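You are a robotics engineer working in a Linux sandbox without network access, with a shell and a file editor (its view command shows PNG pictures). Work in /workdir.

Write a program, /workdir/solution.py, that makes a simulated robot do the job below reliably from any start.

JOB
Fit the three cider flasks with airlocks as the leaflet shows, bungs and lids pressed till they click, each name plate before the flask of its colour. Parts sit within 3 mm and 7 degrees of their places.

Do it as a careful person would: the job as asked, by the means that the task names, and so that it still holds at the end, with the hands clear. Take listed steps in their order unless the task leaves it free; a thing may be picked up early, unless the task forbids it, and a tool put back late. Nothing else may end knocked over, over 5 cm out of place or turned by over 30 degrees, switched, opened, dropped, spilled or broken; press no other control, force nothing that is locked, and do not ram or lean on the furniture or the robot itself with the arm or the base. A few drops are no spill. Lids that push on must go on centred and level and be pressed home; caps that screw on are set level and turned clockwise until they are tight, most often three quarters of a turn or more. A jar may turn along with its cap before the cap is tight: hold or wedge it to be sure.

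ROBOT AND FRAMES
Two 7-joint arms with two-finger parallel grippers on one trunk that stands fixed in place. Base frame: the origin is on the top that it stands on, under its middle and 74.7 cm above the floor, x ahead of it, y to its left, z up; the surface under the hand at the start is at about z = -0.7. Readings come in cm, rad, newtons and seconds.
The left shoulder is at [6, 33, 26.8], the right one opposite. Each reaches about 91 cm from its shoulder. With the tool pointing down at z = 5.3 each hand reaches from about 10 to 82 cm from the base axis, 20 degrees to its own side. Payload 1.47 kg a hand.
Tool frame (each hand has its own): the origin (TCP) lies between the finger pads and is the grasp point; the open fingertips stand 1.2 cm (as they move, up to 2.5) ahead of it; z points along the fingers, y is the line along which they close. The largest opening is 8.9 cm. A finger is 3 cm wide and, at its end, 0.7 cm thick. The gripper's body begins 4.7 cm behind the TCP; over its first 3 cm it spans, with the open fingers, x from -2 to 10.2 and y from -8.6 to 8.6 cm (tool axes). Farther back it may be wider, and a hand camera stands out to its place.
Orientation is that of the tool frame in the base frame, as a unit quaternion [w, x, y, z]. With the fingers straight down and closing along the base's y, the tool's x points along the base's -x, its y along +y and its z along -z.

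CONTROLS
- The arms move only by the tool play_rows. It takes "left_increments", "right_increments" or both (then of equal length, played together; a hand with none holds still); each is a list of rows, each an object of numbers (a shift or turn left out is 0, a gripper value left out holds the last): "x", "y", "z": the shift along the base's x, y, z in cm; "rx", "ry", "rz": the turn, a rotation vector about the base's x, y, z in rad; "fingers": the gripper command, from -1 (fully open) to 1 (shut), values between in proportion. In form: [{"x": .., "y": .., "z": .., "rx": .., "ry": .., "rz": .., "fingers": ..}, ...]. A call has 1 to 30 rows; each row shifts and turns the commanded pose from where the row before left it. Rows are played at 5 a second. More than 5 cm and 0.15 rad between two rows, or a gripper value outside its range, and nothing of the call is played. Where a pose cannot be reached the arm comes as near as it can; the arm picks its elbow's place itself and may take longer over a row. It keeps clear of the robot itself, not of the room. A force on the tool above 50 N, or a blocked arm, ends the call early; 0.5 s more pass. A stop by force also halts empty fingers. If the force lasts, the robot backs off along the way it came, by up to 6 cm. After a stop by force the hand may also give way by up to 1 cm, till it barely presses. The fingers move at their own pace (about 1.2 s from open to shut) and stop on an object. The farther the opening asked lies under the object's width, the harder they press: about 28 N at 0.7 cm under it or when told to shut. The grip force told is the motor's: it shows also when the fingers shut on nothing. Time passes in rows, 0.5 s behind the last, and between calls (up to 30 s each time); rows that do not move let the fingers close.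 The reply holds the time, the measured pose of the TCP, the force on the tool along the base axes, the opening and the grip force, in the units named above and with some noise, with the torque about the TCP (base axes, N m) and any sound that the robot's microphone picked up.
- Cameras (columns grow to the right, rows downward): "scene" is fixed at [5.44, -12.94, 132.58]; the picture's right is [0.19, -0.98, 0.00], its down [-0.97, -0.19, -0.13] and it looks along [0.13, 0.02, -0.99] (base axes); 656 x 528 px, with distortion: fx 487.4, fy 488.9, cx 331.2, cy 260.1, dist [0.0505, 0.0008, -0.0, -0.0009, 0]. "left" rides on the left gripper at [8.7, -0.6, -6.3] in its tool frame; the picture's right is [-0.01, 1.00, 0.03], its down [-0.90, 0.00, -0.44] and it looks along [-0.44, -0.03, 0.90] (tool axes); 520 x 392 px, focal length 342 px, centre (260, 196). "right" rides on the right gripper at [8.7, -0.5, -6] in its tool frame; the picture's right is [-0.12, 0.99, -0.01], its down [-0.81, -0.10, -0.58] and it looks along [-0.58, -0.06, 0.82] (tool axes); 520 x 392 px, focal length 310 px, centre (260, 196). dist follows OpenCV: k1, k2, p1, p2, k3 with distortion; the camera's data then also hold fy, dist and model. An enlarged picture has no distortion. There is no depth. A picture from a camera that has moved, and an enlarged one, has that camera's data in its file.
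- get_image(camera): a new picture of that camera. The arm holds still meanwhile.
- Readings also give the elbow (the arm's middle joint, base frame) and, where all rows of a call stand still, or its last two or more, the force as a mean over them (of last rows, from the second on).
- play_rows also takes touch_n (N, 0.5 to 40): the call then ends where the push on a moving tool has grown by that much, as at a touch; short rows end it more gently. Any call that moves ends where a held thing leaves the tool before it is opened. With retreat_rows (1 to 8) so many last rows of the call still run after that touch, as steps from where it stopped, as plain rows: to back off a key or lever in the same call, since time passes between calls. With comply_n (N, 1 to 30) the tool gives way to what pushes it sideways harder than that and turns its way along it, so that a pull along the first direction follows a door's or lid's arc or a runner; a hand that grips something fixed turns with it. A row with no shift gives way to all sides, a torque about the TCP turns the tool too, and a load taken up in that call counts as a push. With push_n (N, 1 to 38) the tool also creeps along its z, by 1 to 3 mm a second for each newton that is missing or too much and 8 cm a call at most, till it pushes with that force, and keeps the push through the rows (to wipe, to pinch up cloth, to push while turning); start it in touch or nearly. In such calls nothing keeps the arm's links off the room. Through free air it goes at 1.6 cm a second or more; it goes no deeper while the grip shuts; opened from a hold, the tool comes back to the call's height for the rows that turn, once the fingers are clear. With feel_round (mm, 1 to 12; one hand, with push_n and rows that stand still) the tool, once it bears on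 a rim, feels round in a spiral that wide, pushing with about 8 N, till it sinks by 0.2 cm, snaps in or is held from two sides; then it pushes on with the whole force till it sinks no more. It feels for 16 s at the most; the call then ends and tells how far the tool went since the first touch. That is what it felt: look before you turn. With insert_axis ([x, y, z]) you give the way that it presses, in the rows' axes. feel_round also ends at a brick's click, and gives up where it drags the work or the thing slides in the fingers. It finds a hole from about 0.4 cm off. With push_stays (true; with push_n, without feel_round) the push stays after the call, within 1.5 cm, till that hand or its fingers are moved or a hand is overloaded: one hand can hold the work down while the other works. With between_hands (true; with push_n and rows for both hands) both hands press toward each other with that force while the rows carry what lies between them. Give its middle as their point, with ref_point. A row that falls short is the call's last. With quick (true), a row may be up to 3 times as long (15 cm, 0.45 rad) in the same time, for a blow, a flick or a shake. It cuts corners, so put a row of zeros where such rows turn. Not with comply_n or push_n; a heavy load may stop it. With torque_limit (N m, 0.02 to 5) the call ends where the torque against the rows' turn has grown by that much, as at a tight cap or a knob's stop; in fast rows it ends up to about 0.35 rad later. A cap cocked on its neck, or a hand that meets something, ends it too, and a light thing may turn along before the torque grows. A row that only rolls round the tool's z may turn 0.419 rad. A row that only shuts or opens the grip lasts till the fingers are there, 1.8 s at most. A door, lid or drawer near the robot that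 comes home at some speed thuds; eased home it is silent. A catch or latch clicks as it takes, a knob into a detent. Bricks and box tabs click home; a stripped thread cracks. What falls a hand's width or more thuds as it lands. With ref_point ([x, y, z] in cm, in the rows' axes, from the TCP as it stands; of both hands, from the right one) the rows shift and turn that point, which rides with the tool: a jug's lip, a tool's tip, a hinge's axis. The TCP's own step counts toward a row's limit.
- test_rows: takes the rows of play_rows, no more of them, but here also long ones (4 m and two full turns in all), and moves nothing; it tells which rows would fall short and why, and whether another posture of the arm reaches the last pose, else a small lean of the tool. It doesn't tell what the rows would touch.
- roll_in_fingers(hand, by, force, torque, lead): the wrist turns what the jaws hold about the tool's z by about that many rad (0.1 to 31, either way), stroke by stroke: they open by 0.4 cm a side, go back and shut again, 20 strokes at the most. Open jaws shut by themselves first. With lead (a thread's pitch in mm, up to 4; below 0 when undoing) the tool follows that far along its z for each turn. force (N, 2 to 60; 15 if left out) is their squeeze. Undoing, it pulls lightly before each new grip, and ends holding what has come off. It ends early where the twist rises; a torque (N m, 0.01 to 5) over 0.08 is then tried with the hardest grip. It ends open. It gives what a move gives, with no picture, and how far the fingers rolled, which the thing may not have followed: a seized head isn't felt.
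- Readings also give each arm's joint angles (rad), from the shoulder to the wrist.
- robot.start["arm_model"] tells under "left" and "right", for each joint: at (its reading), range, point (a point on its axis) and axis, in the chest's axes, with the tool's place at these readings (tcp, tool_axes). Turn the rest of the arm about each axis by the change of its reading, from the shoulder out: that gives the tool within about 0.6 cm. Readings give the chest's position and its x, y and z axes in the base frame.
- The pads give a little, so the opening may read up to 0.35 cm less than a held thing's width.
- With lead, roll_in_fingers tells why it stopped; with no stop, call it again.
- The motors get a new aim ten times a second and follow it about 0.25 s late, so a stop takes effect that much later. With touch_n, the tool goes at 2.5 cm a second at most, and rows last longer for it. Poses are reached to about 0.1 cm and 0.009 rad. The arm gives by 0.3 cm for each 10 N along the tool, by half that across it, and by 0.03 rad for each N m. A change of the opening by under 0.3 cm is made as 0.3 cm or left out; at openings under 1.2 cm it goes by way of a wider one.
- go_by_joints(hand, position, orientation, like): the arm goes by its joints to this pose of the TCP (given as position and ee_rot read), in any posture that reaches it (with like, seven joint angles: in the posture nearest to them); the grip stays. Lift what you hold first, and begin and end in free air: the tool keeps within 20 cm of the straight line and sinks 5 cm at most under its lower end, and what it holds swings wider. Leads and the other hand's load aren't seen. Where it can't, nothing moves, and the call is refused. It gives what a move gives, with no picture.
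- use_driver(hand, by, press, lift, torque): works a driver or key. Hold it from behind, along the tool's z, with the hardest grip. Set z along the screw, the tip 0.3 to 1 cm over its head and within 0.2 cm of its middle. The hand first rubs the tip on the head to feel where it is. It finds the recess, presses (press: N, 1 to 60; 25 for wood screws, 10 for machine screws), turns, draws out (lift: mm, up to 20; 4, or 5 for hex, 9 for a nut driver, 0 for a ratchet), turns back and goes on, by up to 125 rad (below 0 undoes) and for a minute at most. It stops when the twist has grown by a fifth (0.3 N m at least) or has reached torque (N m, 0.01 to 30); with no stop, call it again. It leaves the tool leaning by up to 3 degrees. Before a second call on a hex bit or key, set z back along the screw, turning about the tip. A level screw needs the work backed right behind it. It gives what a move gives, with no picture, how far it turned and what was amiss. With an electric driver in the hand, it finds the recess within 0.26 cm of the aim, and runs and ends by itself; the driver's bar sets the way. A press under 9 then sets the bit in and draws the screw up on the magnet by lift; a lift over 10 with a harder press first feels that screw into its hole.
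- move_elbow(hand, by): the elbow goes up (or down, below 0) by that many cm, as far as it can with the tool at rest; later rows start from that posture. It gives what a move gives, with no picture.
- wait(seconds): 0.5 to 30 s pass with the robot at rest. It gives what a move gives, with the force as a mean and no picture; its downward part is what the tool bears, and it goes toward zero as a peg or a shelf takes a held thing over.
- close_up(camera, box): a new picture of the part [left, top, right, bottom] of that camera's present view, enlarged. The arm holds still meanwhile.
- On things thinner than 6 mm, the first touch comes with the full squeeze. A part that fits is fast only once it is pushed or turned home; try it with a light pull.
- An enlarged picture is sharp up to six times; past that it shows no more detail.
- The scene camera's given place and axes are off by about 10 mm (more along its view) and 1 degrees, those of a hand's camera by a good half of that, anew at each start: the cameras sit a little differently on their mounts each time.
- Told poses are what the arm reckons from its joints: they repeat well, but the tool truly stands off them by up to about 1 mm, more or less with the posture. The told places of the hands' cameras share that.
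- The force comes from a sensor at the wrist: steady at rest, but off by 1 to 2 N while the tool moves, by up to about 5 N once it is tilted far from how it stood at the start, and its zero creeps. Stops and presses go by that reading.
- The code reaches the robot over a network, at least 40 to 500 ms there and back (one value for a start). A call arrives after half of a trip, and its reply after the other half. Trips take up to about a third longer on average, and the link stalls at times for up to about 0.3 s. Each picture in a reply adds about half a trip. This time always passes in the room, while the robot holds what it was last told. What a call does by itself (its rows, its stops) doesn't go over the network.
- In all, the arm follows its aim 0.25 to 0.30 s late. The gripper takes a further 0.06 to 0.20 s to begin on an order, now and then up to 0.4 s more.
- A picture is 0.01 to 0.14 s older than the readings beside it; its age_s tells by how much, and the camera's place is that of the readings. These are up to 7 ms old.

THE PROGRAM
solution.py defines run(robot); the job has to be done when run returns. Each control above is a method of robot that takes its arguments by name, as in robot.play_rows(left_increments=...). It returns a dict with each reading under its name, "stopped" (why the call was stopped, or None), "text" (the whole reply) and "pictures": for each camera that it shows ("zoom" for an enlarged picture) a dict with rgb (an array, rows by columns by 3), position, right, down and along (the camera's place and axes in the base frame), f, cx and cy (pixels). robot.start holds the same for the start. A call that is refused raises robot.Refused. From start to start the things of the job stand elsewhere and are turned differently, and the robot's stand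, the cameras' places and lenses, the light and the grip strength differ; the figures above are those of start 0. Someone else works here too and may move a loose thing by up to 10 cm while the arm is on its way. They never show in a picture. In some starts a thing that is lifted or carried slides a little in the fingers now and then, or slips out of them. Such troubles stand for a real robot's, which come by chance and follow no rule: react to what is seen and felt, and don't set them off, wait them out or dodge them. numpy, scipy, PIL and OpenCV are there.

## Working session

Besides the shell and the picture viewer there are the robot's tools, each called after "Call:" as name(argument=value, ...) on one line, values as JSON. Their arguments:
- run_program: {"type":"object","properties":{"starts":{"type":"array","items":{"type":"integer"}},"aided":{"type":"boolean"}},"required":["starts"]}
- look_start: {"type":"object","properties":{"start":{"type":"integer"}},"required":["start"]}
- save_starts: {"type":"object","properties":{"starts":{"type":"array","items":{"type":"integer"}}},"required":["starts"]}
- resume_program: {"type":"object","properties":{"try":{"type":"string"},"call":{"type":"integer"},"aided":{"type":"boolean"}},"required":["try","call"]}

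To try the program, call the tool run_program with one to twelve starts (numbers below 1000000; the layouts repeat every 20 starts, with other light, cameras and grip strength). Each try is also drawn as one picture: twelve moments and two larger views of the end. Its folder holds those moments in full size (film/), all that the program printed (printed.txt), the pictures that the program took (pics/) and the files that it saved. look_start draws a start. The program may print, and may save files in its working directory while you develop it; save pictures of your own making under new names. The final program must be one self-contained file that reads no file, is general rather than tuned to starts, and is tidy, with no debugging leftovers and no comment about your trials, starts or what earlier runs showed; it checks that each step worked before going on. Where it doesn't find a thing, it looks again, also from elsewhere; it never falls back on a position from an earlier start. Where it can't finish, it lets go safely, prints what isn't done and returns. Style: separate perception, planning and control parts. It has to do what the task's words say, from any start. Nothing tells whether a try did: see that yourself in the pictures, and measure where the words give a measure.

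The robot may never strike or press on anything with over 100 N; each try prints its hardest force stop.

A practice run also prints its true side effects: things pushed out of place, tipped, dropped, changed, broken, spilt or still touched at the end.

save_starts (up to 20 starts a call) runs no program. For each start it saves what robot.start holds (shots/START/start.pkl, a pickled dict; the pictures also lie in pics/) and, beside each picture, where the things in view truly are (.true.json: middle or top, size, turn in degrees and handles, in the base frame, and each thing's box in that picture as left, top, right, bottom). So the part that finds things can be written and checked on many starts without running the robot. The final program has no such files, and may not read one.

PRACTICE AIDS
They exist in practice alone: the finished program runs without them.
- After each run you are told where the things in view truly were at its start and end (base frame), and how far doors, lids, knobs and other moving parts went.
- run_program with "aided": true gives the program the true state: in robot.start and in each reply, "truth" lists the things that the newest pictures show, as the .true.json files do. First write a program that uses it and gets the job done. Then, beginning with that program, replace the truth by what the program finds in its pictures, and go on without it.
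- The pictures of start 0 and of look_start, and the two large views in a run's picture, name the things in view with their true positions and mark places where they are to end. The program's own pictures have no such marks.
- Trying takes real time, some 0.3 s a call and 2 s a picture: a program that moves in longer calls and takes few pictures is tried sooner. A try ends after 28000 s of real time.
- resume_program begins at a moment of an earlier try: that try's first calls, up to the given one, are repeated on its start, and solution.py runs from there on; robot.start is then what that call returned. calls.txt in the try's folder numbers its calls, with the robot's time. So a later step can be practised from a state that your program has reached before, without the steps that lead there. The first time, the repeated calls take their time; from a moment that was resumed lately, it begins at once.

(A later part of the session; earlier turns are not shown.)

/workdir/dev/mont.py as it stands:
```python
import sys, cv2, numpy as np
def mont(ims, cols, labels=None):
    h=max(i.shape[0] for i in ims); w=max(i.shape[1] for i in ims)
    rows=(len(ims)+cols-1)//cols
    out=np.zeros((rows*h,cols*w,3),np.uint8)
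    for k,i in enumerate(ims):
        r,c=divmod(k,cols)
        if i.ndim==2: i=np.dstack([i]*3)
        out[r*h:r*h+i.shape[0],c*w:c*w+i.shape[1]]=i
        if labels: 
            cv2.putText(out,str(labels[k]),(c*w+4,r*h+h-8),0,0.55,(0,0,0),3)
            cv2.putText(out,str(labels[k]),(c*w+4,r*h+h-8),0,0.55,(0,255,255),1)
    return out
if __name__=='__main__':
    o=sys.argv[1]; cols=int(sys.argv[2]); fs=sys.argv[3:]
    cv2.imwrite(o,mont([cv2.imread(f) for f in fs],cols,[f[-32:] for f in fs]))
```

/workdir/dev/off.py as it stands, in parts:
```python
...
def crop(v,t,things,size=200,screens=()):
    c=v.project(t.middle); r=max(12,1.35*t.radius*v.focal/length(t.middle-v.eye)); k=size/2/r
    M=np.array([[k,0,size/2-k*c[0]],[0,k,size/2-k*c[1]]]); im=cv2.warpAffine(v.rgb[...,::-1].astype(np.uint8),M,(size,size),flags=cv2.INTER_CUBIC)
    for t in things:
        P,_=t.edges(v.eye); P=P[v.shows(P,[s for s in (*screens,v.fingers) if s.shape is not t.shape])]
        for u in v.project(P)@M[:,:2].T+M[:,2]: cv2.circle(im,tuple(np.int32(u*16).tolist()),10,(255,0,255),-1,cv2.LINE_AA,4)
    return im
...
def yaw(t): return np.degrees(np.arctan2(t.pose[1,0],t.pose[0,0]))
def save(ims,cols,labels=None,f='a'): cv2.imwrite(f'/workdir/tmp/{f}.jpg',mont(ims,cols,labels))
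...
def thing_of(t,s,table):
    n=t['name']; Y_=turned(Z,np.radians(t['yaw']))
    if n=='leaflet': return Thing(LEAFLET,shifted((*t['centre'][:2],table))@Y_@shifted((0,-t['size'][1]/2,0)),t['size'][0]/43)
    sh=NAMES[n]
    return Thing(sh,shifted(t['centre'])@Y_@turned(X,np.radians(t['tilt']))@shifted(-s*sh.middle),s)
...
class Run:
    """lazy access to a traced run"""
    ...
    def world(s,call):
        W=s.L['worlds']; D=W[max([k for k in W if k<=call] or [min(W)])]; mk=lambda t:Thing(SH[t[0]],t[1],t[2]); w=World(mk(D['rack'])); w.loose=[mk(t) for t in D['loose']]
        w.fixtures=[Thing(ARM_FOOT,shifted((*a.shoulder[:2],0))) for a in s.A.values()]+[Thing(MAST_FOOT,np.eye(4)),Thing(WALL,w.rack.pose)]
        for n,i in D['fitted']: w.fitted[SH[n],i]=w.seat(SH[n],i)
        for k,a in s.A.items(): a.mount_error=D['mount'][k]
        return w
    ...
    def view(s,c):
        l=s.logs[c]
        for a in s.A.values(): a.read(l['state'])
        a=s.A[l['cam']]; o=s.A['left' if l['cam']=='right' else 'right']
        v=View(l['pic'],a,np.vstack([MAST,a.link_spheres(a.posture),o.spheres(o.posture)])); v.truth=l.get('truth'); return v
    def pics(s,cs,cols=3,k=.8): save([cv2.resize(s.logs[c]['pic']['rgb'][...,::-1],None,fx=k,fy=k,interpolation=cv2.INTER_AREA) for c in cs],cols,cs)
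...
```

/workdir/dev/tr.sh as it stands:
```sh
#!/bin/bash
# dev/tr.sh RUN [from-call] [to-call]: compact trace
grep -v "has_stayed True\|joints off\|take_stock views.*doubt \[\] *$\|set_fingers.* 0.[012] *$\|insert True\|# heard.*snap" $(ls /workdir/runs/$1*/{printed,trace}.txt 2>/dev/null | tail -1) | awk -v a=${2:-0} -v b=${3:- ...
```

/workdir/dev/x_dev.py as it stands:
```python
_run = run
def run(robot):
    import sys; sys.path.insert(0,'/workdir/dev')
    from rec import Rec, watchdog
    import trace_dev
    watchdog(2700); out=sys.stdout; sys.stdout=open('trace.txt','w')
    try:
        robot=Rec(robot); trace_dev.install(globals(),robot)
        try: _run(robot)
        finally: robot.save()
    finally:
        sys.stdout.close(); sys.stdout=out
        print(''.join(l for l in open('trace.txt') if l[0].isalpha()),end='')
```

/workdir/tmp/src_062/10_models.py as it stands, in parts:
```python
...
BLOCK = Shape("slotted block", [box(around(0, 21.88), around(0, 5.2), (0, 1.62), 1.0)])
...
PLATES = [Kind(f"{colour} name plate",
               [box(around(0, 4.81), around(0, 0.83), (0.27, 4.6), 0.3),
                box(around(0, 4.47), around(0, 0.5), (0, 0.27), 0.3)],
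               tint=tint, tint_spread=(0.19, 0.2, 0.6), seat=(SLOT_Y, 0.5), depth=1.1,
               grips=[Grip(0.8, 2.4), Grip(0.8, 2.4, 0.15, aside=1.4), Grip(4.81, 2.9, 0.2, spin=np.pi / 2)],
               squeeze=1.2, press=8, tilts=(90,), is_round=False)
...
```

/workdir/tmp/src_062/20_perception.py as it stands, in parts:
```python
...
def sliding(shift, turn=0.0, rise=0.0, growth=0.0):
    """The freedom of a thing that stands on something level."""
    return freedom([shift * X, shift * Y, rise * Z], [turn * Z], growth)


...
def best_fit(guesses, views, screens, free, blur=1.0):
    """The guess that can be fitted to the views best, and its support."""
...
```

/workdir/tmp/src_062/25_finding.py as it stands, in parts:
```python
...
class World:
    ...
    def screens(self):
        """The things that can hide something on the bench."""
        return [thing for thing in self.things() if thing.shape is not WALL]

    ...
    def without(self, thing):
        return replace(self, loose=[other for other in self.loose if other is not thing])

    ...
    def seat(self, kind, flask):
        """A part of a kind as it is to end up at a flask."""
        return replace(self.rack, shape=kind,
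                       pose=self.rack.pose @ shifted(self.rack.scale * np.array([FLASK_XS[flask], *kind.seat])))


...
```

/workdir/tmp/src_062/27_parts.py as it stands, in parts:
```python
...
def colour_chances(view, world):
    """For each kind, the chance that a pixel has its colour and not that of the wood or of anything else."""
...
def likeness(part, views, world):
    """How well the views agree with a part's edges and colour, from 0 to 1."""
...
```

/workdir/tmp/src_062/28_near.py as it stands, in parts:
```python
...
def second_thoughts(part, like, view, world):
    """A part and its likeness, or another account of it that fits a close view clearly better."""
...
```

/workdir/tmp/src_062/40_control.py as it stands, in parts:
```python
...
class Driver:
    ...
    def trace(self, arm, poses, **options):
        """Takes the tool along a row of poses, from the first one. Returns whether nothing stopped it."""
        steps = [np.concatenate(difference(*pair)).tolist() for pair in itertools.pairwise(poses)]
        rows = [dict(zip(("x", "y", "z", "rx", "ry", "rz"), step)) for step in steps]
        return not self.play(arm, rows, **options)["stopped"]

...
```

View /workdir/tmp/a.jpg

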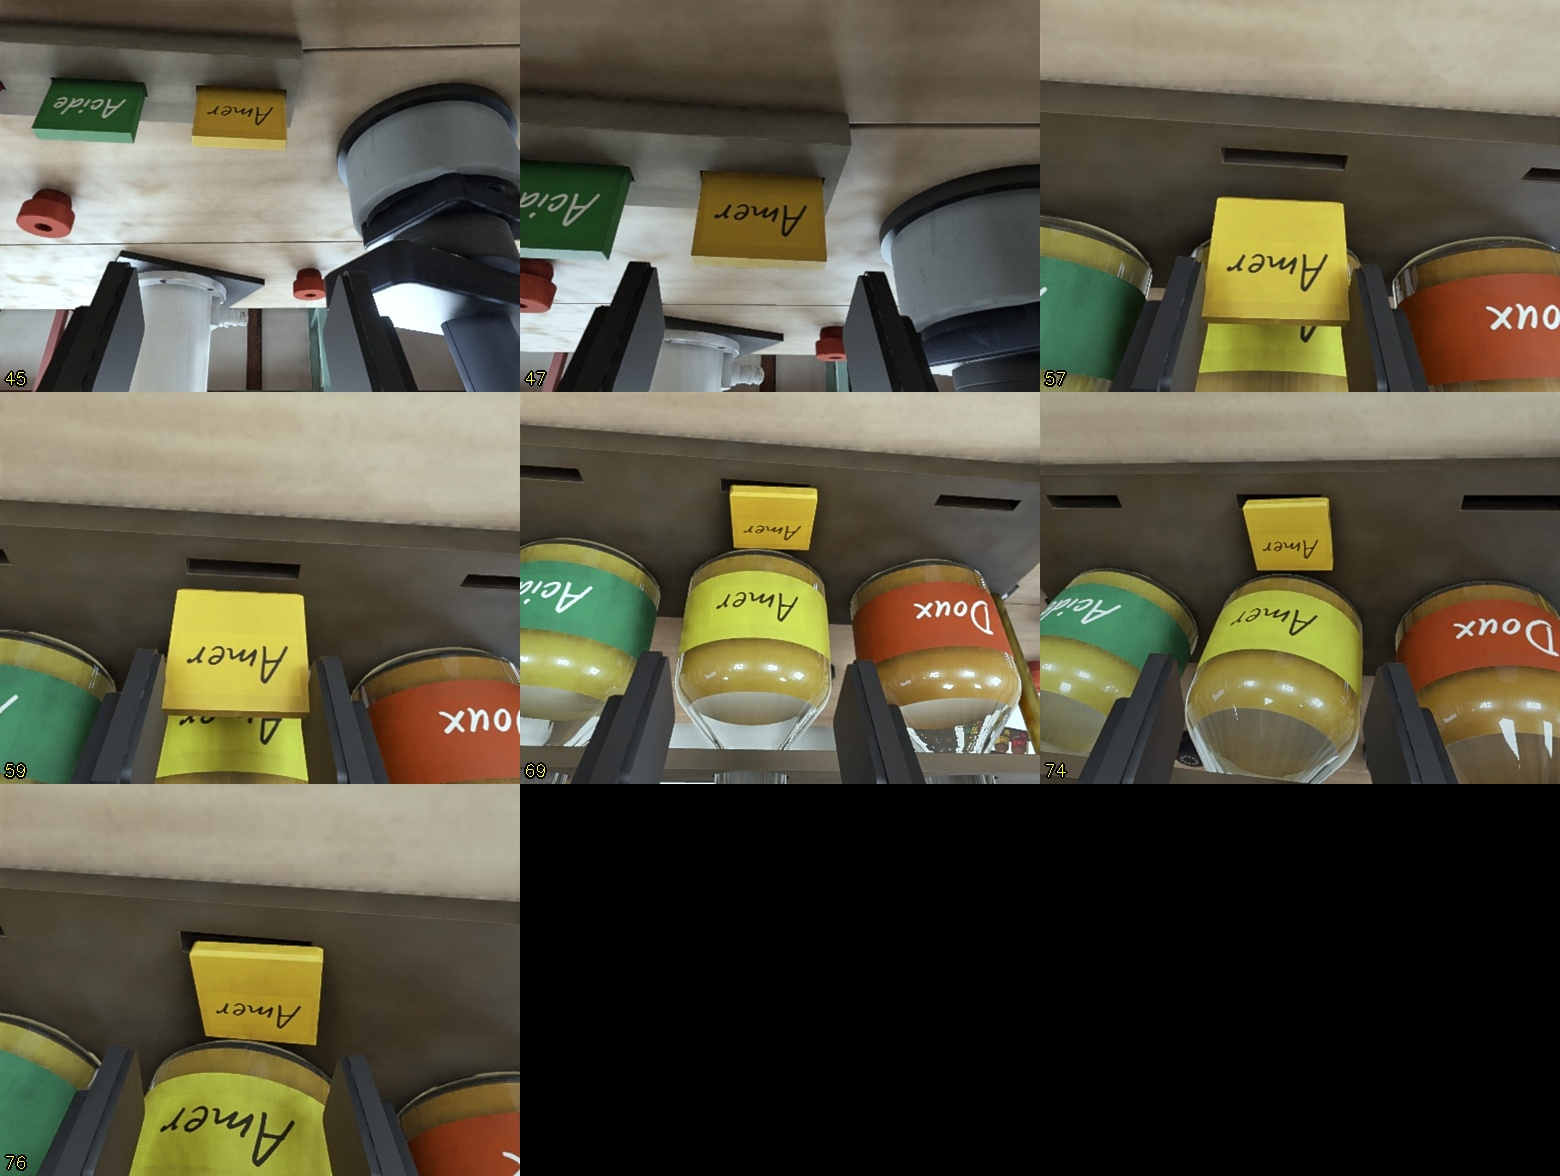

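```bash
cd /workdir; cat src/20_perception.py
```

```text
# ======================================================================================
# Perception: pictures, and fitting the edges of a model to them
# ======================================================================================

EDGE_CONTRAST = 0.08  # the relative change of colour at which an edge counts half
EDGE_NOISE = 1.5  # px
MODEL_ERROR = 0.06
FINGER_TINT = (0.08, 0.09, 0.0)
BALL = unit(np.array([step for step in itertools.product((-1, 0, 1), repeat=3) if any(step)], float))


def ramp(values, zero, one):
    return np.clip((values - zero) / (one - zero), 0, 1)


def sampled(image, pixels):
    """An image's values at a two-dimensional array of pixel positions."""
    return cv2.remap(image, pixels.astype(np.float32), None, cv2.INTER_LINEAR, borderMode=cv2.BORDER_REPLICATE)


def tints_of(rgb):
    """Redness, yellowness and brightness on a logarithmic scale, along the last axis."""
    red, green, blue = np.moveaxis(np.log(rgb + np.float32(8)), -1, 0)
    return np.stack([red - green, green - blue, (red + green + blue) / 3], axis=-1)


class View:
    """A picture from a hand's camera, with the robot as it stood at that moment."""

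    def __init__(self, picture, arm, robot_spheres):
        self.rgb = np.asarray(picture["rgb"], np.float32)
        self.size = self.rgb.shape[1::-1]
        self.focal, self.centre = picture["f"], np.array([picture["cx"], picture["cy"]]) - 0.5
        self.arm, self.told_pose = arm, camera_pose(picture)
        self.tool = self.told_pose @ inverse(arm.mount)
        self.fingers = Thing(finger_shape(arm.opening), self.tool)
        self.robot_distance = np.full(self.rgb.shape[:2], np.inf, np.float32)
        self.chances = {}  # by kind of part, how likely each pixel is to show one
        distances = length(robot_spheres[:, :3] - self.eye) - robot_spheres[:, 3]
        for index in np.argsort(-distances):
            *centre, radius = robot_spheres[index]
            self.paint(self.robot_distance, centre + (radius + 1.4) * BALL, distances[index])

    @property
    def pose(self):
        return self.told_pose @ self.arm.mount_error

    @property
    def eye(self):
        return self.pose[:3, 3]

    @property
    def rays(self):
        pixels = np.stack(np.meshgrid(*map(np.arange, self.size)), axis=-1)
        return (pixels - self.centre) / self.focal @ self.pose[:3, :2].T + self.pose[:3, 2]

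    def zoom(self, thing):
        """How many pixels a centimetre of a thing spans."""
        return self.focal / length(thing.middle - self.eye)

    def project(self, points):
        pose = self.pose
        local = (points - pose[:3, 3]) @ pose[:3, :3]
        return self.centre + self.focal * local[..., :2] / np.maximum(local[..., 2:], 0.5)

    def paint(self, image, corners, value):
        if ((corners - self.eye) @ self.pose[:3, 2]).max() > 2:
            cv2.fillConvexPoly(image, cv2.convexHull(np.int32(self.project(corners) * 8)), value, shift=3)

    def silhouette(self, things, grown=0):
        mask = np.zeros(self.rgb.shape[:2], np.uint8)
        for thing in things:
            for solid in thing.shape.solids:
                self.paint(mask, thing.to_world(solid.corners), 1)
        return cv2.dilate(mask, np.ones((2 * grown + 1,) * 2, np.uint8)) > 0

    def uncovered(self, things):
        """The pixels that show neither the robot nor any of the things."""
        return np.isinf(self.robot_distance) & ~self.silhouette([self.fingers], 6) & ~self.silhouette(things, 2)

    def shows(self, points, screens=()):
        """Whether each point is in the picture, and behind neither an arm nor one of the screens."""
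        eye, pixels = self.eye, self.project(points)
        shown = np.all((pixels > 3) & (pixels < np.subtract(self.size, 4)), axis=1)
        columns, rows = pixels[shown].round().astype(int).T
        shown[shown] = self.robot_distance[rows, columns] > length(points[shown] - eye)
        rays = unit(points - eye)
        for screen in screens:
            near = shown & (length(np.cross(rays, screen.middle - eye)) < screen.radius + 0.2)
            if near.any():
                shown[near] = ~screen.hides(eye, points[near], 0.1)
        return shown

    @property
    def tints(self):
        return tints_of(cv2.GaussianBlur(self.rgb, (0, 0), 0.8)) - np.float32(self.arm.cast)

    def seen_from_above(self, image, frame, cells, pitch):
        """An image of this view laid out on a grid in the xy plane of a frame; rows run along y."""
        lens = np.array([[self.focal, 0, self.centre[0]], [0, self.focal, self.centre[1]], [0, 0, 1]])
        to_pixels = lens @ (inverse(self.pose) @ frame)[:3, [0, 1, 3]] * (pitch, pitch, 1)
        return cv2.warpPerspective(np.float32(image), to_pixels, cells, flags=cv2.INTER_LINEAR | cv2.WARP_INVERSE_MAP)


def balance_colours(views):
    """Tells each camera's colour cast from how it shows the grey fingers."""
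    for arm in {view.arm for view in views}:
        greys = np.vstack([view.tints[view.silhouette([view.fingers])] for view in views if view.arm is arm])
        arm.cast = arm.cast + (np.median(greys, axis=0) - FINGER_TINT) * (1, 1, 0)


def freedom(shifts=(), turns=(), growth=0.0):
    """The ways in which a thing may be off: rows of shift, turn and growth, each as large as is usual."""
    rows = [[*shift, 0, 0, 0, 0] for shift in shifts] + [[0, 0, 0, *turn, 0] for turn in turns]
    rows = np.array(rows + [[0, 0, 0, 0, 0, 0, growth]])
    return rows[rows.any(axis=1)]


def sliding(shift, turn=0.0, rise=0.0, growth=0.0):
    """The freedom of a thing that stands on something level."""
    return freedom([shift * X, shift * Y, rise * Z], [turn * Z], growth)


def varied(thing, change):
    middle = thing.middle
    pose = shifted(middle + change[:3]) @ turned(change[3:6]) @ shifted(-middle) @ thing.pose
    return replace(thing, pose=pose, scale=thing.scale * np.exp(change[6]))


class Trace:
    """The edges of a thing that a view shows, and the picture's edges across each of them."""

    def __init__(self, thing, view, screens, reach):
        points, tangents = thing.edges(view.eye, 4 / view.zoom(thing))
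        screens = [screen for screen in (*screens, view.fingers) if screen.shape is not thing.shape
                   or length(screen.middle - thing.middle) > 0.5 * thing.radius]
        shown = view.shows(points, screens)
        self.share_shown = shown.sum() / max(len(shown), 1)
        points, tangents = points[shown], tangents[shown]
        pixels = view.project(points)
        along = unit(view.project(points + 0.01 * tangents) - pixels)
        across = along[:, ::-1] * (1, -1)
        moved = view.project(points[:, None] + 0.01 * np.eye(3)) - pixels[:, None]
        rates = np.einsum("nij,nj->ni", moved, across) / 0.01
        growth = np.einsum("ni,ni->n", points - thing.pose[:3, 3], rates)
        self.thing_rates = np.column_stack([rates, np.cross(points - thing.middle, rates), growth])
        axes = view.pose[:3, :3]
        self.camera_rates = -np.hstack([rates @ axes, np.cross(points - view.eye, rates) @ axes])
        self.strengths = self.offsets = np.zeros((0, 2 * reach + 1), np.float32)
        if len(points):
            self.find_edges(view.rgb, view.chances.get(thing.shape), pixels, along, across, reach)

    def find_edges(self, rgb, chances, pixels, along, across, reach):
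        """Edges count less where the thing's colour is on neither side of them."""
        steps = np.arange(-reach - 2, reach + 3)
        lines = pixels[:, None] + steps[:, None] * across[:, None]
        before, on, after = (sampled(rgb, lines + side * along[:, None]) for side in (-1, 0, 1))
        colours = (before + on + after) / 3
        slopes = length(colours[:, 2:] - colours[:, :-2])
        left, middle, right = slopes[:, :-2], slopes[:, 1:-1], slopes[:, 2:]
        peaks = (middle > left) & (middle >= right)
        contrast = np.maximum(middle - length(after - before)[:, 2:-2], 0) / (length(colours[:, 2:-2]) + 40)
        self.strengths = peaks * contrast / (contrast + EDGE_CONTRAST)
        if chances is not None:
            self.strengths *= ramp(cv2.dilate(sampled(chances, lines), np.ones((1, 7), np.uint8)), -0.2, 0.5)[:, 2:-2]
        self.offsets = steps[2:-2] + peaks * (right - left) / np.maximum(2 * (2 * middle - left - right), 1e-6)

    def matches(self, width, change=np.zeros(7)):
        """For each sample, the offset and merit of the best edge within about width px of where a change puts it."""
        expected = (self.thing_rates @ change)[:, None]
        merits = self.strengths * np.exp(-0.5 * ((self.offsets - expected) / width) ** 2)
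        best = np.arange(len(merits)), merits.argmax(axis=1)
        return self.offsets[best], merits[best]


def best_change(thing, views, screens, free, finest):
    """The change of a thing that puts most of its edges on edges of the pictures."""
    zoom = max(view.zoom(thing) for view in views)
    sway = zoom * (length(free[:, :3]) + 0.6 * thing.radius * length(free[:, 3:])).max()
    reach = int(np.clip(3 * sway, 5, 90))
    traces = [Trace(thing, view, screens, reach) for view in views]
    strengths = np.vstack([trace.strengths for trace in traces])
    if len(strengths) < 8:
        return np.zeros(7)
    rates = np.float32(np.vstack([trace.thing_rates for trace in traces]) @ free.T)
    stride = 1 + len(rates) // 300
    strengths, rates = np.pad(strengths[::stride], ((0, 0), (1, 1))), rates[::stride]
    chance, count = np.random.default_rng(0), 20 * len(free) ** 2
    guesses, spread = np.zeros((1, len(free))), 1.3
    for _ in range(5):
        fresh = np.resize(guesses, (count, len(free))) + spread * chance.normal(size=(count, len(free)))
        guesses, spread = np.vstack([guesses, fresh]), spread * 0.5
        width = max(finest, 0.4 * sway * spread)
        evidence = cv2.dilate(strengths, np.ones((1, 2 * int(0.7 * width) + 1), np.uint8))
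        evidence = cv2.GaussianBlur(evidence, (2 * int(2 * width) + 1, 1), 0.7 * width)
        evidence[:, [0, -1]] = 0
        columns = np.clip(np.float32(guesses) @ rates.T + reach + 1.5, 0, 2 * reach + 2).astype(np.int32)
        scores = evidence[np.arange(len(rates)), columns].mean(axis=1) * (1 - 0.01 * length(guesses) ** 2)
        guesses = guesses[np.argsort(-scores)[:count // 16]]
    return guesses[0] @ free


def settle(thing, views, screens, free, widths=(2.5, 1.5, 1.2)):
    """Draws a thing that is nearly right onto the edges of the pictures, by least squares."""
    for width in widths:
        traces = [Trace(thing, view, screens, int(3 * width)) for view in views]
        offsets, merits = np.hstack([trace.matches(width) for trace in traces])
        rates = np.vstack([trace.thing_rates for trace in traces]) @ free.T
        weighted = rates.T * merits / EDGE_NOISE ** 2
        thing = varied(thing, np.linalg.solve(weighted @ rates + np.eye(len(free)), weighted @ offsets) @ free)
    return thing


def model_blur(thing, views):
    """How many pixels the edges may be off because the model is not exact."""
    return max([1.0] + [view.zoom(thing) * MODEL_ERROR for view in views])


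def fit(thing, views, screens, free, blur=1.0):
    """Searches for a thing within its freedom; with more blur, the views may disagree more."""
    blur *= model_blur(thing, views)
    rough = varied(thing, best_change(thing, views, screens, free, blur))
    return settle(rough, views, screens, free, np.multiply((2.5, 1.5, 1.2), blur))


def support(thing, views, screens, blur=1.0):
    """How well the pictures show the thing's edges where it is thought to be, from 0 to 1."""
    width = 1.2 * blur * model_blur(thing, views)
    merits = np.concatenate([Trace(thing, view, screens, int(3 * width)).matches(width)[1] for view in views])
    return merits.sum() / (len(merits) + 10)


def best_fit(guesses, views, screens, free, blur=1.0):
    """The guess that can be fitted to the views best, and its support."""
    def rated(things):
        return max(((thing, support(thing, views, screens, blur)) for thing in things), key=lambda pair: pair[1])

    best, _ = rated([fit(guess, views, screens, free, blur) for guess in guesses])
    return rated([best, fit(best, views, screens, 0.5 * free, blur)])


def share_shown(thing, views, screens):
    """How many whole sights of a thing the views add up to."""
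    return sum(Trace(thing, view, screens, 1).share_shown for view in views)


def calibrate(landmark, views, screens, rise=0.4):
    """Corrects the cameras' mounts so that all views agree on a standing landmark, and returns it.

    Its height may be off by about rise.
    """
    arms = list({view.arm: None for view in views})
    usual, free = np.array([0.5, 0.5, 0.5, 0.01, 0.01, 0.01]), sliding(1.2, 0.05, rise, 0.04)
    for leeway, width in ((1.2, 3), (0.8, 3), (0.5, 2), (0, 4), (0, 2), (0, 1.5), (0, 1.2)):
        errors = [np.concatenate(difference(np.eye(4), arm.mount_error)) / usual for arm in arms]
        pull = -np.concatenate([*errors, np.zeros(len(free))])
        normal = np.eye(len(pull))
        for view in views:
            loose = sliding(leeway, 0.02 * leeway, leeway)
            change = best_change(landmark, [view], screens, loose, 2.0) if leeway else np.zeros(7)
            trace = Trace(landmark, view, screens, int(3 * width + 40 * leeway))
            offsets, merits = trace.matches(width, change)
            rates = np.hstack([trace.camera_rates * usual, trace.thing_rates @ free.T])
            columns = np.r_[6 * arms.index(view.arm) + np.arange(6), -len(free):0]
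            weighted = rates.T * merits / EDGE_NOISE ** 2
            normal[np.ix_(columns, columns)] += weighted @ rates
            pull[columns] += weighted @ offsets
        steps = np.linalg.solve(normal, pull)
        for arm, step in zip(arms, steps[:-len(free)].reshape(-1, 6) * usual):
            arm.mount_error = arm.mount_error @ shifted(step[:3]) @ turned(step[3:])
        landmark = varied(landmark, steps[-len(free):] @ free)
    return landmark
```

```bash
cd /workdir/dev; cat > t1.py <<'E'
from off import *
R=Run('062_start241')
w=R.world(44); v=R.view(45)
p=[t for t in w.loose if t.shape is PLATES[1]][0]
print(p.middle, yaw(p), w.table, [ (t.shape.name,t.middle) for t in w.loose if t.shape in PLATES+[BLOCK]])
for t in v.truth:
    if 'plate' in t['name'] or 'block' in t['name']: print(t['name'],t['centre'],t['yaw'],t['foot_top_z'])
colour_chances(v,w)
tt=[t for t in v.truth if 'yellow name' in t['name']][0]
T=thing_of(tt,p.scale,w.table)
seen,score=best_fit([p],[v],w.screens(),sliding(0.4,0.25/p.radius))
print(seen.middle,score,likeness(seen,[v],w))
s2,sc2=best_fit([T],[v],w.screens(),sliding(0.1,0.02))
print(s2.middle,sc2,likeness(s2,[v],w))
s3,l3=second_thoughts(seen,likeness(seen,[v],w),v,w.without(p)); print(s3.middle,l3)
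save([crop(v,T,[x],400) for x in (p,seen,s2,s3)],4,['prior','seen','true','second'])
E
python t1.py
```

```text
[12.93  0.43  2.05] 24.38631552399892 -0.6690908339470072 [('yellow name plate', array([12.93,  0.43,  2.05])), ('red name plate', array([26.03,  6.64,  2.05])), ('green name plate', array([19.51,  3.45,  2.05])), ('slotted block', array([19.44,  3.42,  0.08]))]
red name plate [26.1, 6.6, 1.9] -155.0 [-0.2, 4.0]
yellow name plate [13.1, 0.5, 1.9] -155.0 [-0.2, 4.0]
green name plate [19.6, 3.5, 1.9] 25.0 [-0.2, 4.0]
slotted block [19.6, 3.5, 0.0] -155.0 [-0.8, 0.7]
[13.49 -0.31  2.05] 0.3836248006686612 0.2972765560984968
[13.23  0.58  1.9 ] 0.4586560124483618 0.4025328604630889
[13.12  0.86  1.3 ] 0.5167007313111256
```

View /workdir/tmp/a.jpg

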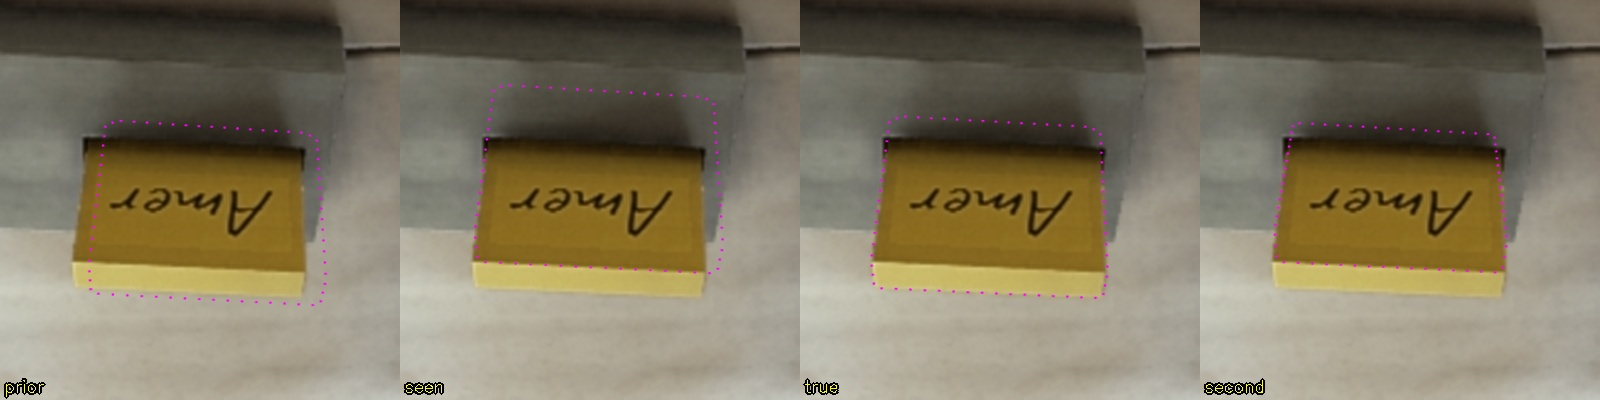

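```bash
cd /workdir/dev; ls ../runs | cut -d_ -f1 | uniq -c | tail -22 | tr '\n' ' '; cat > t1.py <<'E'
import re,glob,numpy as np
for name in ('follow_up','find_held'):
  E=[]
  for d in sorted(glob.glob('/workdir/runs/0[456]*')):
    f=(glob.glob(d+'/trace.txt')+[d+'/printed.txt'])[0]; cur=''
    for l in open(f):
        m=re.match(r' *(\d+) +\d+ ==== \w+ (.*?)@.*/(\d+) w([\d.]+)',l)
        if m: cur=(m[2],int(m[3]),float(m[4]))
        m=re.match(rf' *(\d+) +\d+ {name} .*err\[(.*?)\]/(\d+)',l)
        if m and cur and 'plate' in cur[0] and cur[1]<5 and (name=='follow_up' or cur[2]>2):
            e=np.array(m[2].split(),float); E.append((np.hypot(*e[:2]),d[14:],l.strip()))
  E.sort(reverse=True); a=np.array([e[0] for e in E]); print(name,len(E),np.percentile(a,[50,80,90,95,98]))
  for e in E[:14]: print('  ',e[1],e[2][:120])
E
python t1.py; ./tr.sh 062_start254 40 140 | cut -c1-150; grep -A25 "truly, at the end" ../runs/062_start254/*.txt | grep plate | cut -c1-250
```

```text
      1 041       4 042       4 043       4 044       6 045       4 046      10 047       3 048       1 049       1 050      12 051       1 052       1 053      12 054       1 055       1 056       1 057       1 058       1 059       1 060      12 061      12 062  43 107 set_fingers 3.62 -> 4.85 27.6 
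 50 121 find_held moved [0.03 -0.05 0.03] 0.1deg 
 50 121 rack_offset [0.02 -0.04 0.] 
 53 125 sink 4.0 -> -0.11 c0 
 54 126 sink 8 -> 0.00 c0 
 58 130 rack_offset [0.05 -0.06 0.] 
 58 130 find_seated [-0.03 0.03 0.]/0 
 59 132 ==== right red@[45.91 -54.06 2.51]/0 w4.8 tilt 0->0 seat True 
 63 140 follow_up red@[45.86 -54.06 2.51]/0 err[-0.04 -0.06 0.11]/0 s0.61 l0.54
 68 148 set_fingers 3.62 -> 4.85 27.8 
 # heard 72 thud
Setback: the red has left the fingers.
 75 164 look_at [28.52 -15.43 1.6] 
 77 166 look_at [28.52 -15.43 1.6] 
 79 173 ==== left red@[20.66 -30.34 0.02]/90 w4.6 tilt 15->15 seat False 
 84 184 follow_up red@[20.65 -30.38 0.02]/90 s1.00 l0.52
 90 194 set_fingers 3.41 -> 4.60 28.2 
 98 208 find_held moved [0.29 0.14 -0.17] 5.8deg 
 100 209 find_held moved [-0. 0.01 -0.] 0.3deg 
 102 213 sink 4.0 -> 0.29 c0 
 106 218 ==== left red@[41.28 40.6 0.02]/90 w4.8 tilt 67->23 seat True 
 111 227 follow_up red@[40.99 40.97 0.02]/90 s1.00 l0.51
 116 235 set_fingers 3.62 -> 4.80 27.7 
 124 246 find_held moved [0.08 0. 0.18] 11.5deg 
 124 246 rack_offset [0.06 0.09 0.] 
 126 247 find_held moved [0. 0. 0.] 0.1deg 
 126 247 rack_offset [0.06 0.12 0.] 
 129 252 sink 4.0 -> 0.11 c0 
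 130 253 sink 8 -> 0.01 c0 
 134 256 rack_offset [0.11 0.15 0.] 
 134 256 find_seated [-0.42 -0.05 0.]/0 
 135 258 ==== right green@[47.21 -62.03 2.51]/0 w4.8 tilt 0->0 seat True Traceback (most recent call last):
  File "/workdir/dev/t1.py", line 6, in <module>
    for l in open(f):
             ~~~~^^^
FileNotFoundError: [Errno 2] No such file or directory: '/workdir/runs/040_start16/printed.txt'
```

```bash
cd /workdir/dev; sed -i 's/    for l in open(f):/    for l in (open(f) if glob.glob(f) else []):/' t1.py; python t1.py; ls ../runs/062_start254; cat verdict.py
```

```text
calls.txt
film
film.png
log.pkl
pics
printed.txt
solution.py
trace.txt
watchdog.txt
"""verdict.py RUNS: last known true pose of each part against its seat"""
from off import *
for run in sys.argv[1:]:
  for d in sorted(glob.glob(f'/workdir/runs/{run}*')):
    R=Run(d.split('/')[-1])
    if not R.L['worlds']: print(d[-8:],'no world'); continue
    w=R.world(10**6); S={(k,i):w.seat(k,i) for i in range(3) for k in [PLATES[i]]+AIRLOCK}; last={}
    for n,k,r in R.L['calls']:
        for t in (r.get('truth') or []) if isinstance(r,dict) else []:
            for key,s in S.items():
                if NAMES.get(t['name']) is key[0] and length(s.middle-t['centre'])<2.5: last[key]=(t['centre']-s.middle,t['tilt'])
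    base=np.median([e for (k,i),(e,t) in last.items() if k is BUNG] or [np.zeros(3)],axis=0); out=[]
    for name,ks in [('plate',PLATES)]+[(k.name,[k]) for k in AIRLOCK]:
        E=[(length(e-base),t) for (k,i),(e,t) in last.items() if k in ks] or [(9,9)]
        e,t=np.max(E,axis=0); out.append(f'{name} {len(E)} {e:.2f}/{t:.0f}'+(' !!!' if e>.3 or t>6 or len(E)<3 else ''))
    print(d[-8:],' | '.join(out))Traceback (most recent call last):
  File "/workdir/dev/t1.py", line 12, in <module>
    E.sort(reverse=True); a=np.array([e[0] for e in E]); print(name,len(E),np.percentile(a,[50,80,90,95,98]))
                                                                           ~~~~~~~~~~~~~^^^^^^^^^^^^^^^^^^^^
    return _quantile_unchecked(
        a, q, axis, out, overwrite_input, method, keepdims, weights)
    return _ureduce(a,
                    func=_quantile_ureduce_func,
    ...<5 lines>...
                    overwrite_input=overwrite_input,
                    method=method)
    r = func(a, **kwargs)
    result = _quantile(arr,
                       quantiles=q,
    ...<2 lines>...
                       out=out,
                       weights=wgt)
    slices_having_nans = np.isnan(arr[-1, ...])
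                                  ~~~^^^^^^^^^
IndexError: index -1 is out of bounds for axis 0 with size 0
```

```bash
cd /workdir/dev; cat tr.sh; grep -m3 "====" ../runs/062_start254/trace.txt;  grep -m3 "follow_up" ../runs/062_start254/trace.txt
```

```text
#!/bin/bash
# dev/tr.sh RUN [from-call] [to-call]: compact trace
grep -v "has_stayed True\|joints off\|take_stock views.*doubt \[\] *$\|set_fingers.* 0.[012] *$\|insert True\|# heard.*snap" $(ls /workdir/runs/$1*/{printed,trace}.txt 2>/dev/null | tail -1) | awk -v a=${2:-0} -v b=${3:-99999} '{ if ($1 ~ /^[0-9]+$/) c=$1; if (c>=a && c<=b) print }' | sed 's/ q\[.*//; s/ losses.*//; s/  */ /g; s/\[(.*array.*//; s/ clicks / c/; s/share /s/; s/like /l/; s/next_transfer ====//; s/ name plate//g; s/\[ /[/g; s/ \]/]/g; s/ side.*\]//; s/; the commanded.*//' | cut -c1-170
  34   92 next_transfer ======== right yellow name plate@[ 48.51 -69.55   2.51]/0 w4.8 tilt 0->0 seat True 
  59  132 next_transfer ======== right red name plate@[ 45.91 -54.06   2.51]/0 w4.8 tilt 0->0 seat True 
  79  173 next_transfer ======== left red name plate@[ 20.66 -30.34   0.02]/90 w4.6 tilt 15->15 seat False 
  38   99 follow_up yellow name plate@[ 48.42 -69.51   2.51]/0 err[-0.08  0.09  0.11]/0 share 0.67 like 0.48 losses 0 
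  63  140 follow_up red name plate@[ 45.86 -54.06   2.51]/0 err[-0.04 -0.06  0.11]/0 share 0.61 like 0.54 losses 0 
  84  184 follow_up red name plate@[ 20.65 -30.38   0.02]/90 share 1.00 like 0.52 losses 1 
```

```bash
cd /workdir/dev; sed -i 's/\\d+ ==== /\\d+ next_transfer ======== /' t1.py; python t1.py; cat > t2.py <<'E'
from off import *
R=Run('062_start254')
cs=[c for c in R.logs if 120<c<137]
R.pics(cs,3,1)
for c in R.logs:
    for t in R.logs[c]['truth']:
        if 'red name' in t['name'] and c>100: print(c,t['centre'],t['yaw'],t['tilt'],t['size'])
print(R.world(140).seat(PLATES[0],0).middle,R.world(140).seat(PLATES[0],2).middle,yaw(R.world(140).rack))
E
python t2.py
```

```text
follow_up 240 [0.11179535 0.18027756 0.21952135 0.38215143 0.70602113]
   060_start237 56  147 follow_up yellow name plate@[ 34.25 -67.03   1.99]/0 err[ 18.75 -76.93   0.49]/90 share 0.87 like 0.00 losses 1
   061_start249 235  524 follow_up green name plate@[ 37.69 -36.97   2.49]/0 err[1.09 0.83 0.99]/59 share 0.90 like 0.27 losses 5
   062_start241 45  123 follow_up yellow name plate@[13.49 -0.31  2.05]/0 err[ 0.39 -0.81  0.15]/0 share 0.66 like 0.30 losses 0
   042_start129 57  294 follow_up yellow name plate@[ 62.15 -51.43   3.08]/0 err[ 0.75  0.37 -0.02]/0 share 0.70 like 0.22 losses 0
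   046_start96 77  170 follow_up green name plate@[  9.68 -70.05   2.26]/0 err[-0.02 -0.75  0.06]/0 share 0.87 like 0.47 losses 1
   061_start249 206  452 follow_up green name plate@[ 35.99 -38.13   2.49]/24 err[-0.61 -0.33  0.99]/59 share 1.00 like 0.53 losses 4
   062_start249 146  315 follow_up red name plate@[ 24.2  -13.21   2.4 ]/1 err[ 0.6   0.29 -0.7 ]/90 share 0.61 like 0.57 losses 1
   062_start249 87  206 follow_up red name plate@[ 61.25 -53.67   3.45]/0 err[-0.55 -0.37 -0.85]/90 share 0.70 like 0.59 losses 1
   062_start249 119  267 follow_up red name plate@[ 24.06 -13.27   2.34]/1 err[ 0.46  0.23 -0.76]/90 share 0.61 like 0.59 losses 1
   061_start249 184  403 follow_up green name plate@[ 37.02 -37.54   2.49]/5 err[0.42 0.26 0.99]/59 share 1.00 like 0.47 losses 3
   054_start237 65  174 follow_up yellow name plate@[15.47 10.33  1.99]/0 err[-0.03  0.43  0.49]/90 share 1.00 like 0.53 losses 3
   062_start263 73  161 follow_up red name plate@[ 15.17 -76.56   2.56]/0 err[-0.33  0.24 -0.14]/0 share 0.61 like 0.59 losses 0
   042_start121 64  264 follow_up yellow name plate@[13.45  0.35  1.97]/0 err[ 0.35 -0.15  0.07]/0 share 0.69 like 0.36 losses 0
   042_start121 117  374 follow_up red name plate@[26.44  6.5   1.97]/0 err[ 0.34 -0.1   0.07]/0 share 0.70 like 0.42 losses 1
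find_held 130 [0.09326763 0.21280562 0.27096044 0.34907929 0.43925505]
   062_start249 158  334 find_held moved [ 0.07 -0.12  0.06] 0.6deg err[ 0.53  0.3  -0.74]/90
   042_start121 129  399 find_held moved [ 0.06 -0.31  0.05] 0.4deg err[-0.5   0.14  0.  ]/0
   062_start249 131  286 find_held moved [ 0.11 -0.12  0.1 ] 0.1deg err[ 0.42  0.2  -0.88]/90
   062_start261 52  126 find_held moved [0. 0. 0.] 0.2deg err[ 0.02 -0.42 -0.31]/0
   062_start249 102  232 find_held moved [ 0. -0.  0.] 0.2deg err[ 0.35  0.22 -0.93]/90
   062_start249 100  231 find_held moved [ 0.15 -0.05  0.64] 0.3deg err[ 0.36  0.17 -0.86]/90
   062_start261 50  125 find_held moved [-0.16 -0.14  0.5 ] 0.2deg err[-0.02 -0.38 -0.33]/1
   062_start241 59  145 find_held moved [ 0. -0.  0.] 0.2deg err[-0.26 -0.17 -0.25]/8
   061_start241 100  411 find_held moved [ 0.11 -0.15  0.1 ] 0.2deg err[-0.3   0.01 -0.01]/1
   062_start241 137  307 find_held moved [ 0.11 -0.28  0.12] 0.2deg err[-0.29 -0.04  0.03]/0
   054_start221 58  164 find_held moved [ 0.06 -0.26  0.06] 0.2deg err[-0.29  0.01 -0.  ]/0
   061_start246 50  126 find_held moved [-0.01  0.08 -0.01] 0.3deg err[0.19 0.21 0.08]/0
   062_start261 155  308 find_held moved [-0.18 -0.16  0.47] 0.2deg err[ 0.04 -0.27 -0.4 ]/1
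   061_start248 77  173 find_held moved [0.02 0.16 0.02] 0.2deg err[ 0.02  0.27 -0.01]/0
141 [27.9, -15.2, 2.3] -82.0 7 [4.8, 0.8, 4.6]
143 [27.9, -15.2, 2.3] -82.0 7 [4.8, 0.8, 4.6]
153 [27.9, -15.2, 2.3] -82.0 7 [4.8, 0.8, 4.6]
161 [27.9, -15.2, 2.3] -82.0 7 [4.8, 0.8, 4.6]
194 [27.9, -15.2, 2.3] -82.0 7 [4.8, 0.8, 4.6]
196 [27.9, -15.2, 2.3] -82.0 7 [4.8, 0.8, 4.6]
223 [27.9, -15.2, 2.3] -82.0 7 [4.8, 0.8, 4.6]
225 [27.9, -15.2, 2.3] -82.0 7 [4.8, 0.8, 4.6]
235 [27.9, -15.2, 2.3] -82.0 7 [4.8, 0.8, 4.6]
272 [27.9, -15.2, 2.3] -82.0 7 [4.8, 0.8, 4.6]
315 [27.9, -15.2, 2.3] -82.0 7 [4.8, 0.8, 4.6]
317 [27.9, -15.2, 2.3] -82.0 7 [4.8, 0.8, 4.6]
326 [27.9, -15.2, 2.3] -82.0 7 [4.8, 0.8, 4.6]
343 [27.9, -15.2, 2.3] -82.0 7 [4.8, 0.8, 4.6]
354 [27.9, -15.2, 2.3] -82.0 7 [4.8, 0.8, 4.6]
394 [27.9, -15.2, 2.3] -82.0 7 [4.8, 0.8, 4.6]
396 [27.9, -15.2, 2.3] -82.0 7 [4.8, 0.8, 4.6]
406 [27.9, -15.2, 2.3] -82.0 7 [4.8, 0.8, 4.6]
421 [27.9, -15.2, 2.3] -82.0 7 [4.8, 0.8, 4.6]
508 [27.9, -15.2, 2.3] -82.0 7 [4.8, 0.8, 4.6]
510 [27.9, -15.2, 2.3] -82.0 7 [4.8, 0.8, 4.6]
520 [27.9, -15.2, 2.3] -82.0 7 [4.8, 0.8, 4.6]
[ 28.05 -15.23   2.41] [ 31.51 -40.04   2.41] -82.08023488598117
```

View /workdir/tmp/a.jpg

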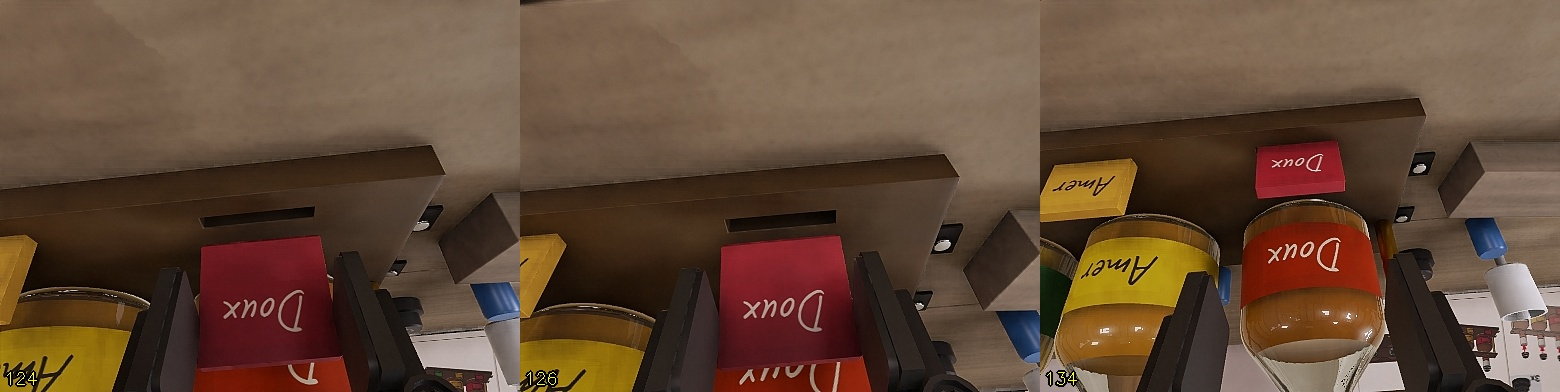

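```bash
cd /workdir/dev; cat centre_data.py centre_lib.py par.sh; sed -n 1,200p x_dev.py | grep -n "follow_up\|find_held\|find_seated" 
```

```text
"""last view before each release of a lid or bell, with the true offset against the cup"""
from off import *
out=[]
for run in sys.argv[2:]:
  for d in sorted(glob.glob(f'/workdir/runs/{run}*')):
    try: R=Run(d.split('/')[-1])
    except Exception: continue
    C=R.L['calls']
    for i,(n,k,r) in enumerate(C):
        if n!='play_rows' or not isinstance(r,dict) or not isinstance(C[i-1][2],dict): continue
        h='left' if 'left_increments' in k else 'right'
        if 'fingers' not in k[h+'_increments'][0]: continue
        p=np.array(r[h+'_position'])
        def tr(j): return {t['name'].split()[-1]:t for t in (C[j][2].get('truth') or [] if isinstance(C[j][2],dict) else []) if length((t['centre']-p)[:2])<3 and t['centre'][2]>12}
        a=tr(i-1); name='lid' if 'lid' in a else 'bell'
        if name not in a or 'cup' not in a or C[i-1][2][h+'_gripper_force']<5: continue
        j0=max(j for j in range(i) if C[j][0]=='get_image')+1
        try:
            rel=np.array([np.subtract(tr(j)[name]['centre'],C[j][2][h+'_position']) for j in range(j0,i)]); rel=(rel.min(0)+rel.max(0))/4+rel.mean(0)/2
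            w=R.world(j0); v=R.view(j0); A=v.arm; W=R.L['worlds']; D=W[max(k for k in W if k<=j0)]
            out.append(dict(run=d[-3:],c=j0,name=name,side=h,log=R.logs[j0],start={k:(x if k!='pictures' else {s:{a:b for a,b in q.items() if a!='rgb'} for s,q in x.items()}) for k,x in R.L['start'].items()},world=D,cast=A.cast,
                 part=rel+v.tool[:3,3],cup=np.array(tr(j0)['cup']['centre']),size=tr(j0)['cup']['size'],tilt=(tr(j0)[name]['tilt'],tr(j0)['cup']['tilt']),n=i-j0,bung=np.array(tr(j0)['bung']['centre']) if 'bung' in tr(j0) else None))
        except KeyError as e: pass
pickle.dump(out,open(f'/workdir/data/centre{sys.argv[1]}.pkl','wb')); print(len(out))
from off import *
np.set_printoptions(formatter={'float':lambda x:'%+.3f'%x})
def cases(name=None):
    for d in sum([pickle.load(open(f'/workdir/data/centre{i}.pkl','rb')) for i in (0,1)],[]):
        if name and d['name']!=name or d['n']<3: continue
        A={k:Arm(k,d['start']) for k in('left','right')}; D=d['world']
        for k,a in A.items(): a.read(d['log']['state']); a.mount_error=D['mount'][k]
        a=A[d['side']]; a.cast=d['cast']; v=View(d['log']['pic'],a,MAST[:1])
        mk=lambda t:Thing(SH[t[0]],t[1],t[2]); w=World(mk(D['rack']))
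        for n,i in D['fitted']: w.fitted[SH[n],i]=w.seat(SH[n],i)
        cup=min((w.seat(CUP,i) for i in range(3)),key=lambda c:length(c.middle-d['cup'])); K=SH[d['name']]
        held=replace(cup,shape=K); held.pose=shifted(d['part']-held.middle)@held.pose
        yy=unit(v.tool[:3,1]*(1,1,0)); xx=np.cross(yy,-Z); d['A']=np.array([xx,yy,Z]).T; d['lean']=np.degrees(np.arcsin(v.tool[:3,2]@xx))
        yield d,v,w,held,cup
def stats(tag,E):
    E=np.array(E); print(tag,len(E),'mean',E.mean(0),'sd',E.std(0),'n>.1',(length(E[:,:2])>.1).sum(),'n>.13',(length(E[:,:2])>.13).sum())
#!/bin/bash
# dev/par.sh script : runs the script on layouts 0-9 and 10-19 in parallel
export OMP_NUM_THREADS=1 OPENBLAS_NUM_THREADS=1
timeout 560 python "$@" 0 1 2 3 4 5 6 7 8 9 > /workdir/tmp/p1.txt 2>&1 &
timeout 560 python "$@" 10 11 12 13 14 15 16 17 18 19 > /workdir/tmp/p2.txt 2>&1; wait; cat /workdir/tmp/p1.txt /workdir/tmp/p2.txt
```

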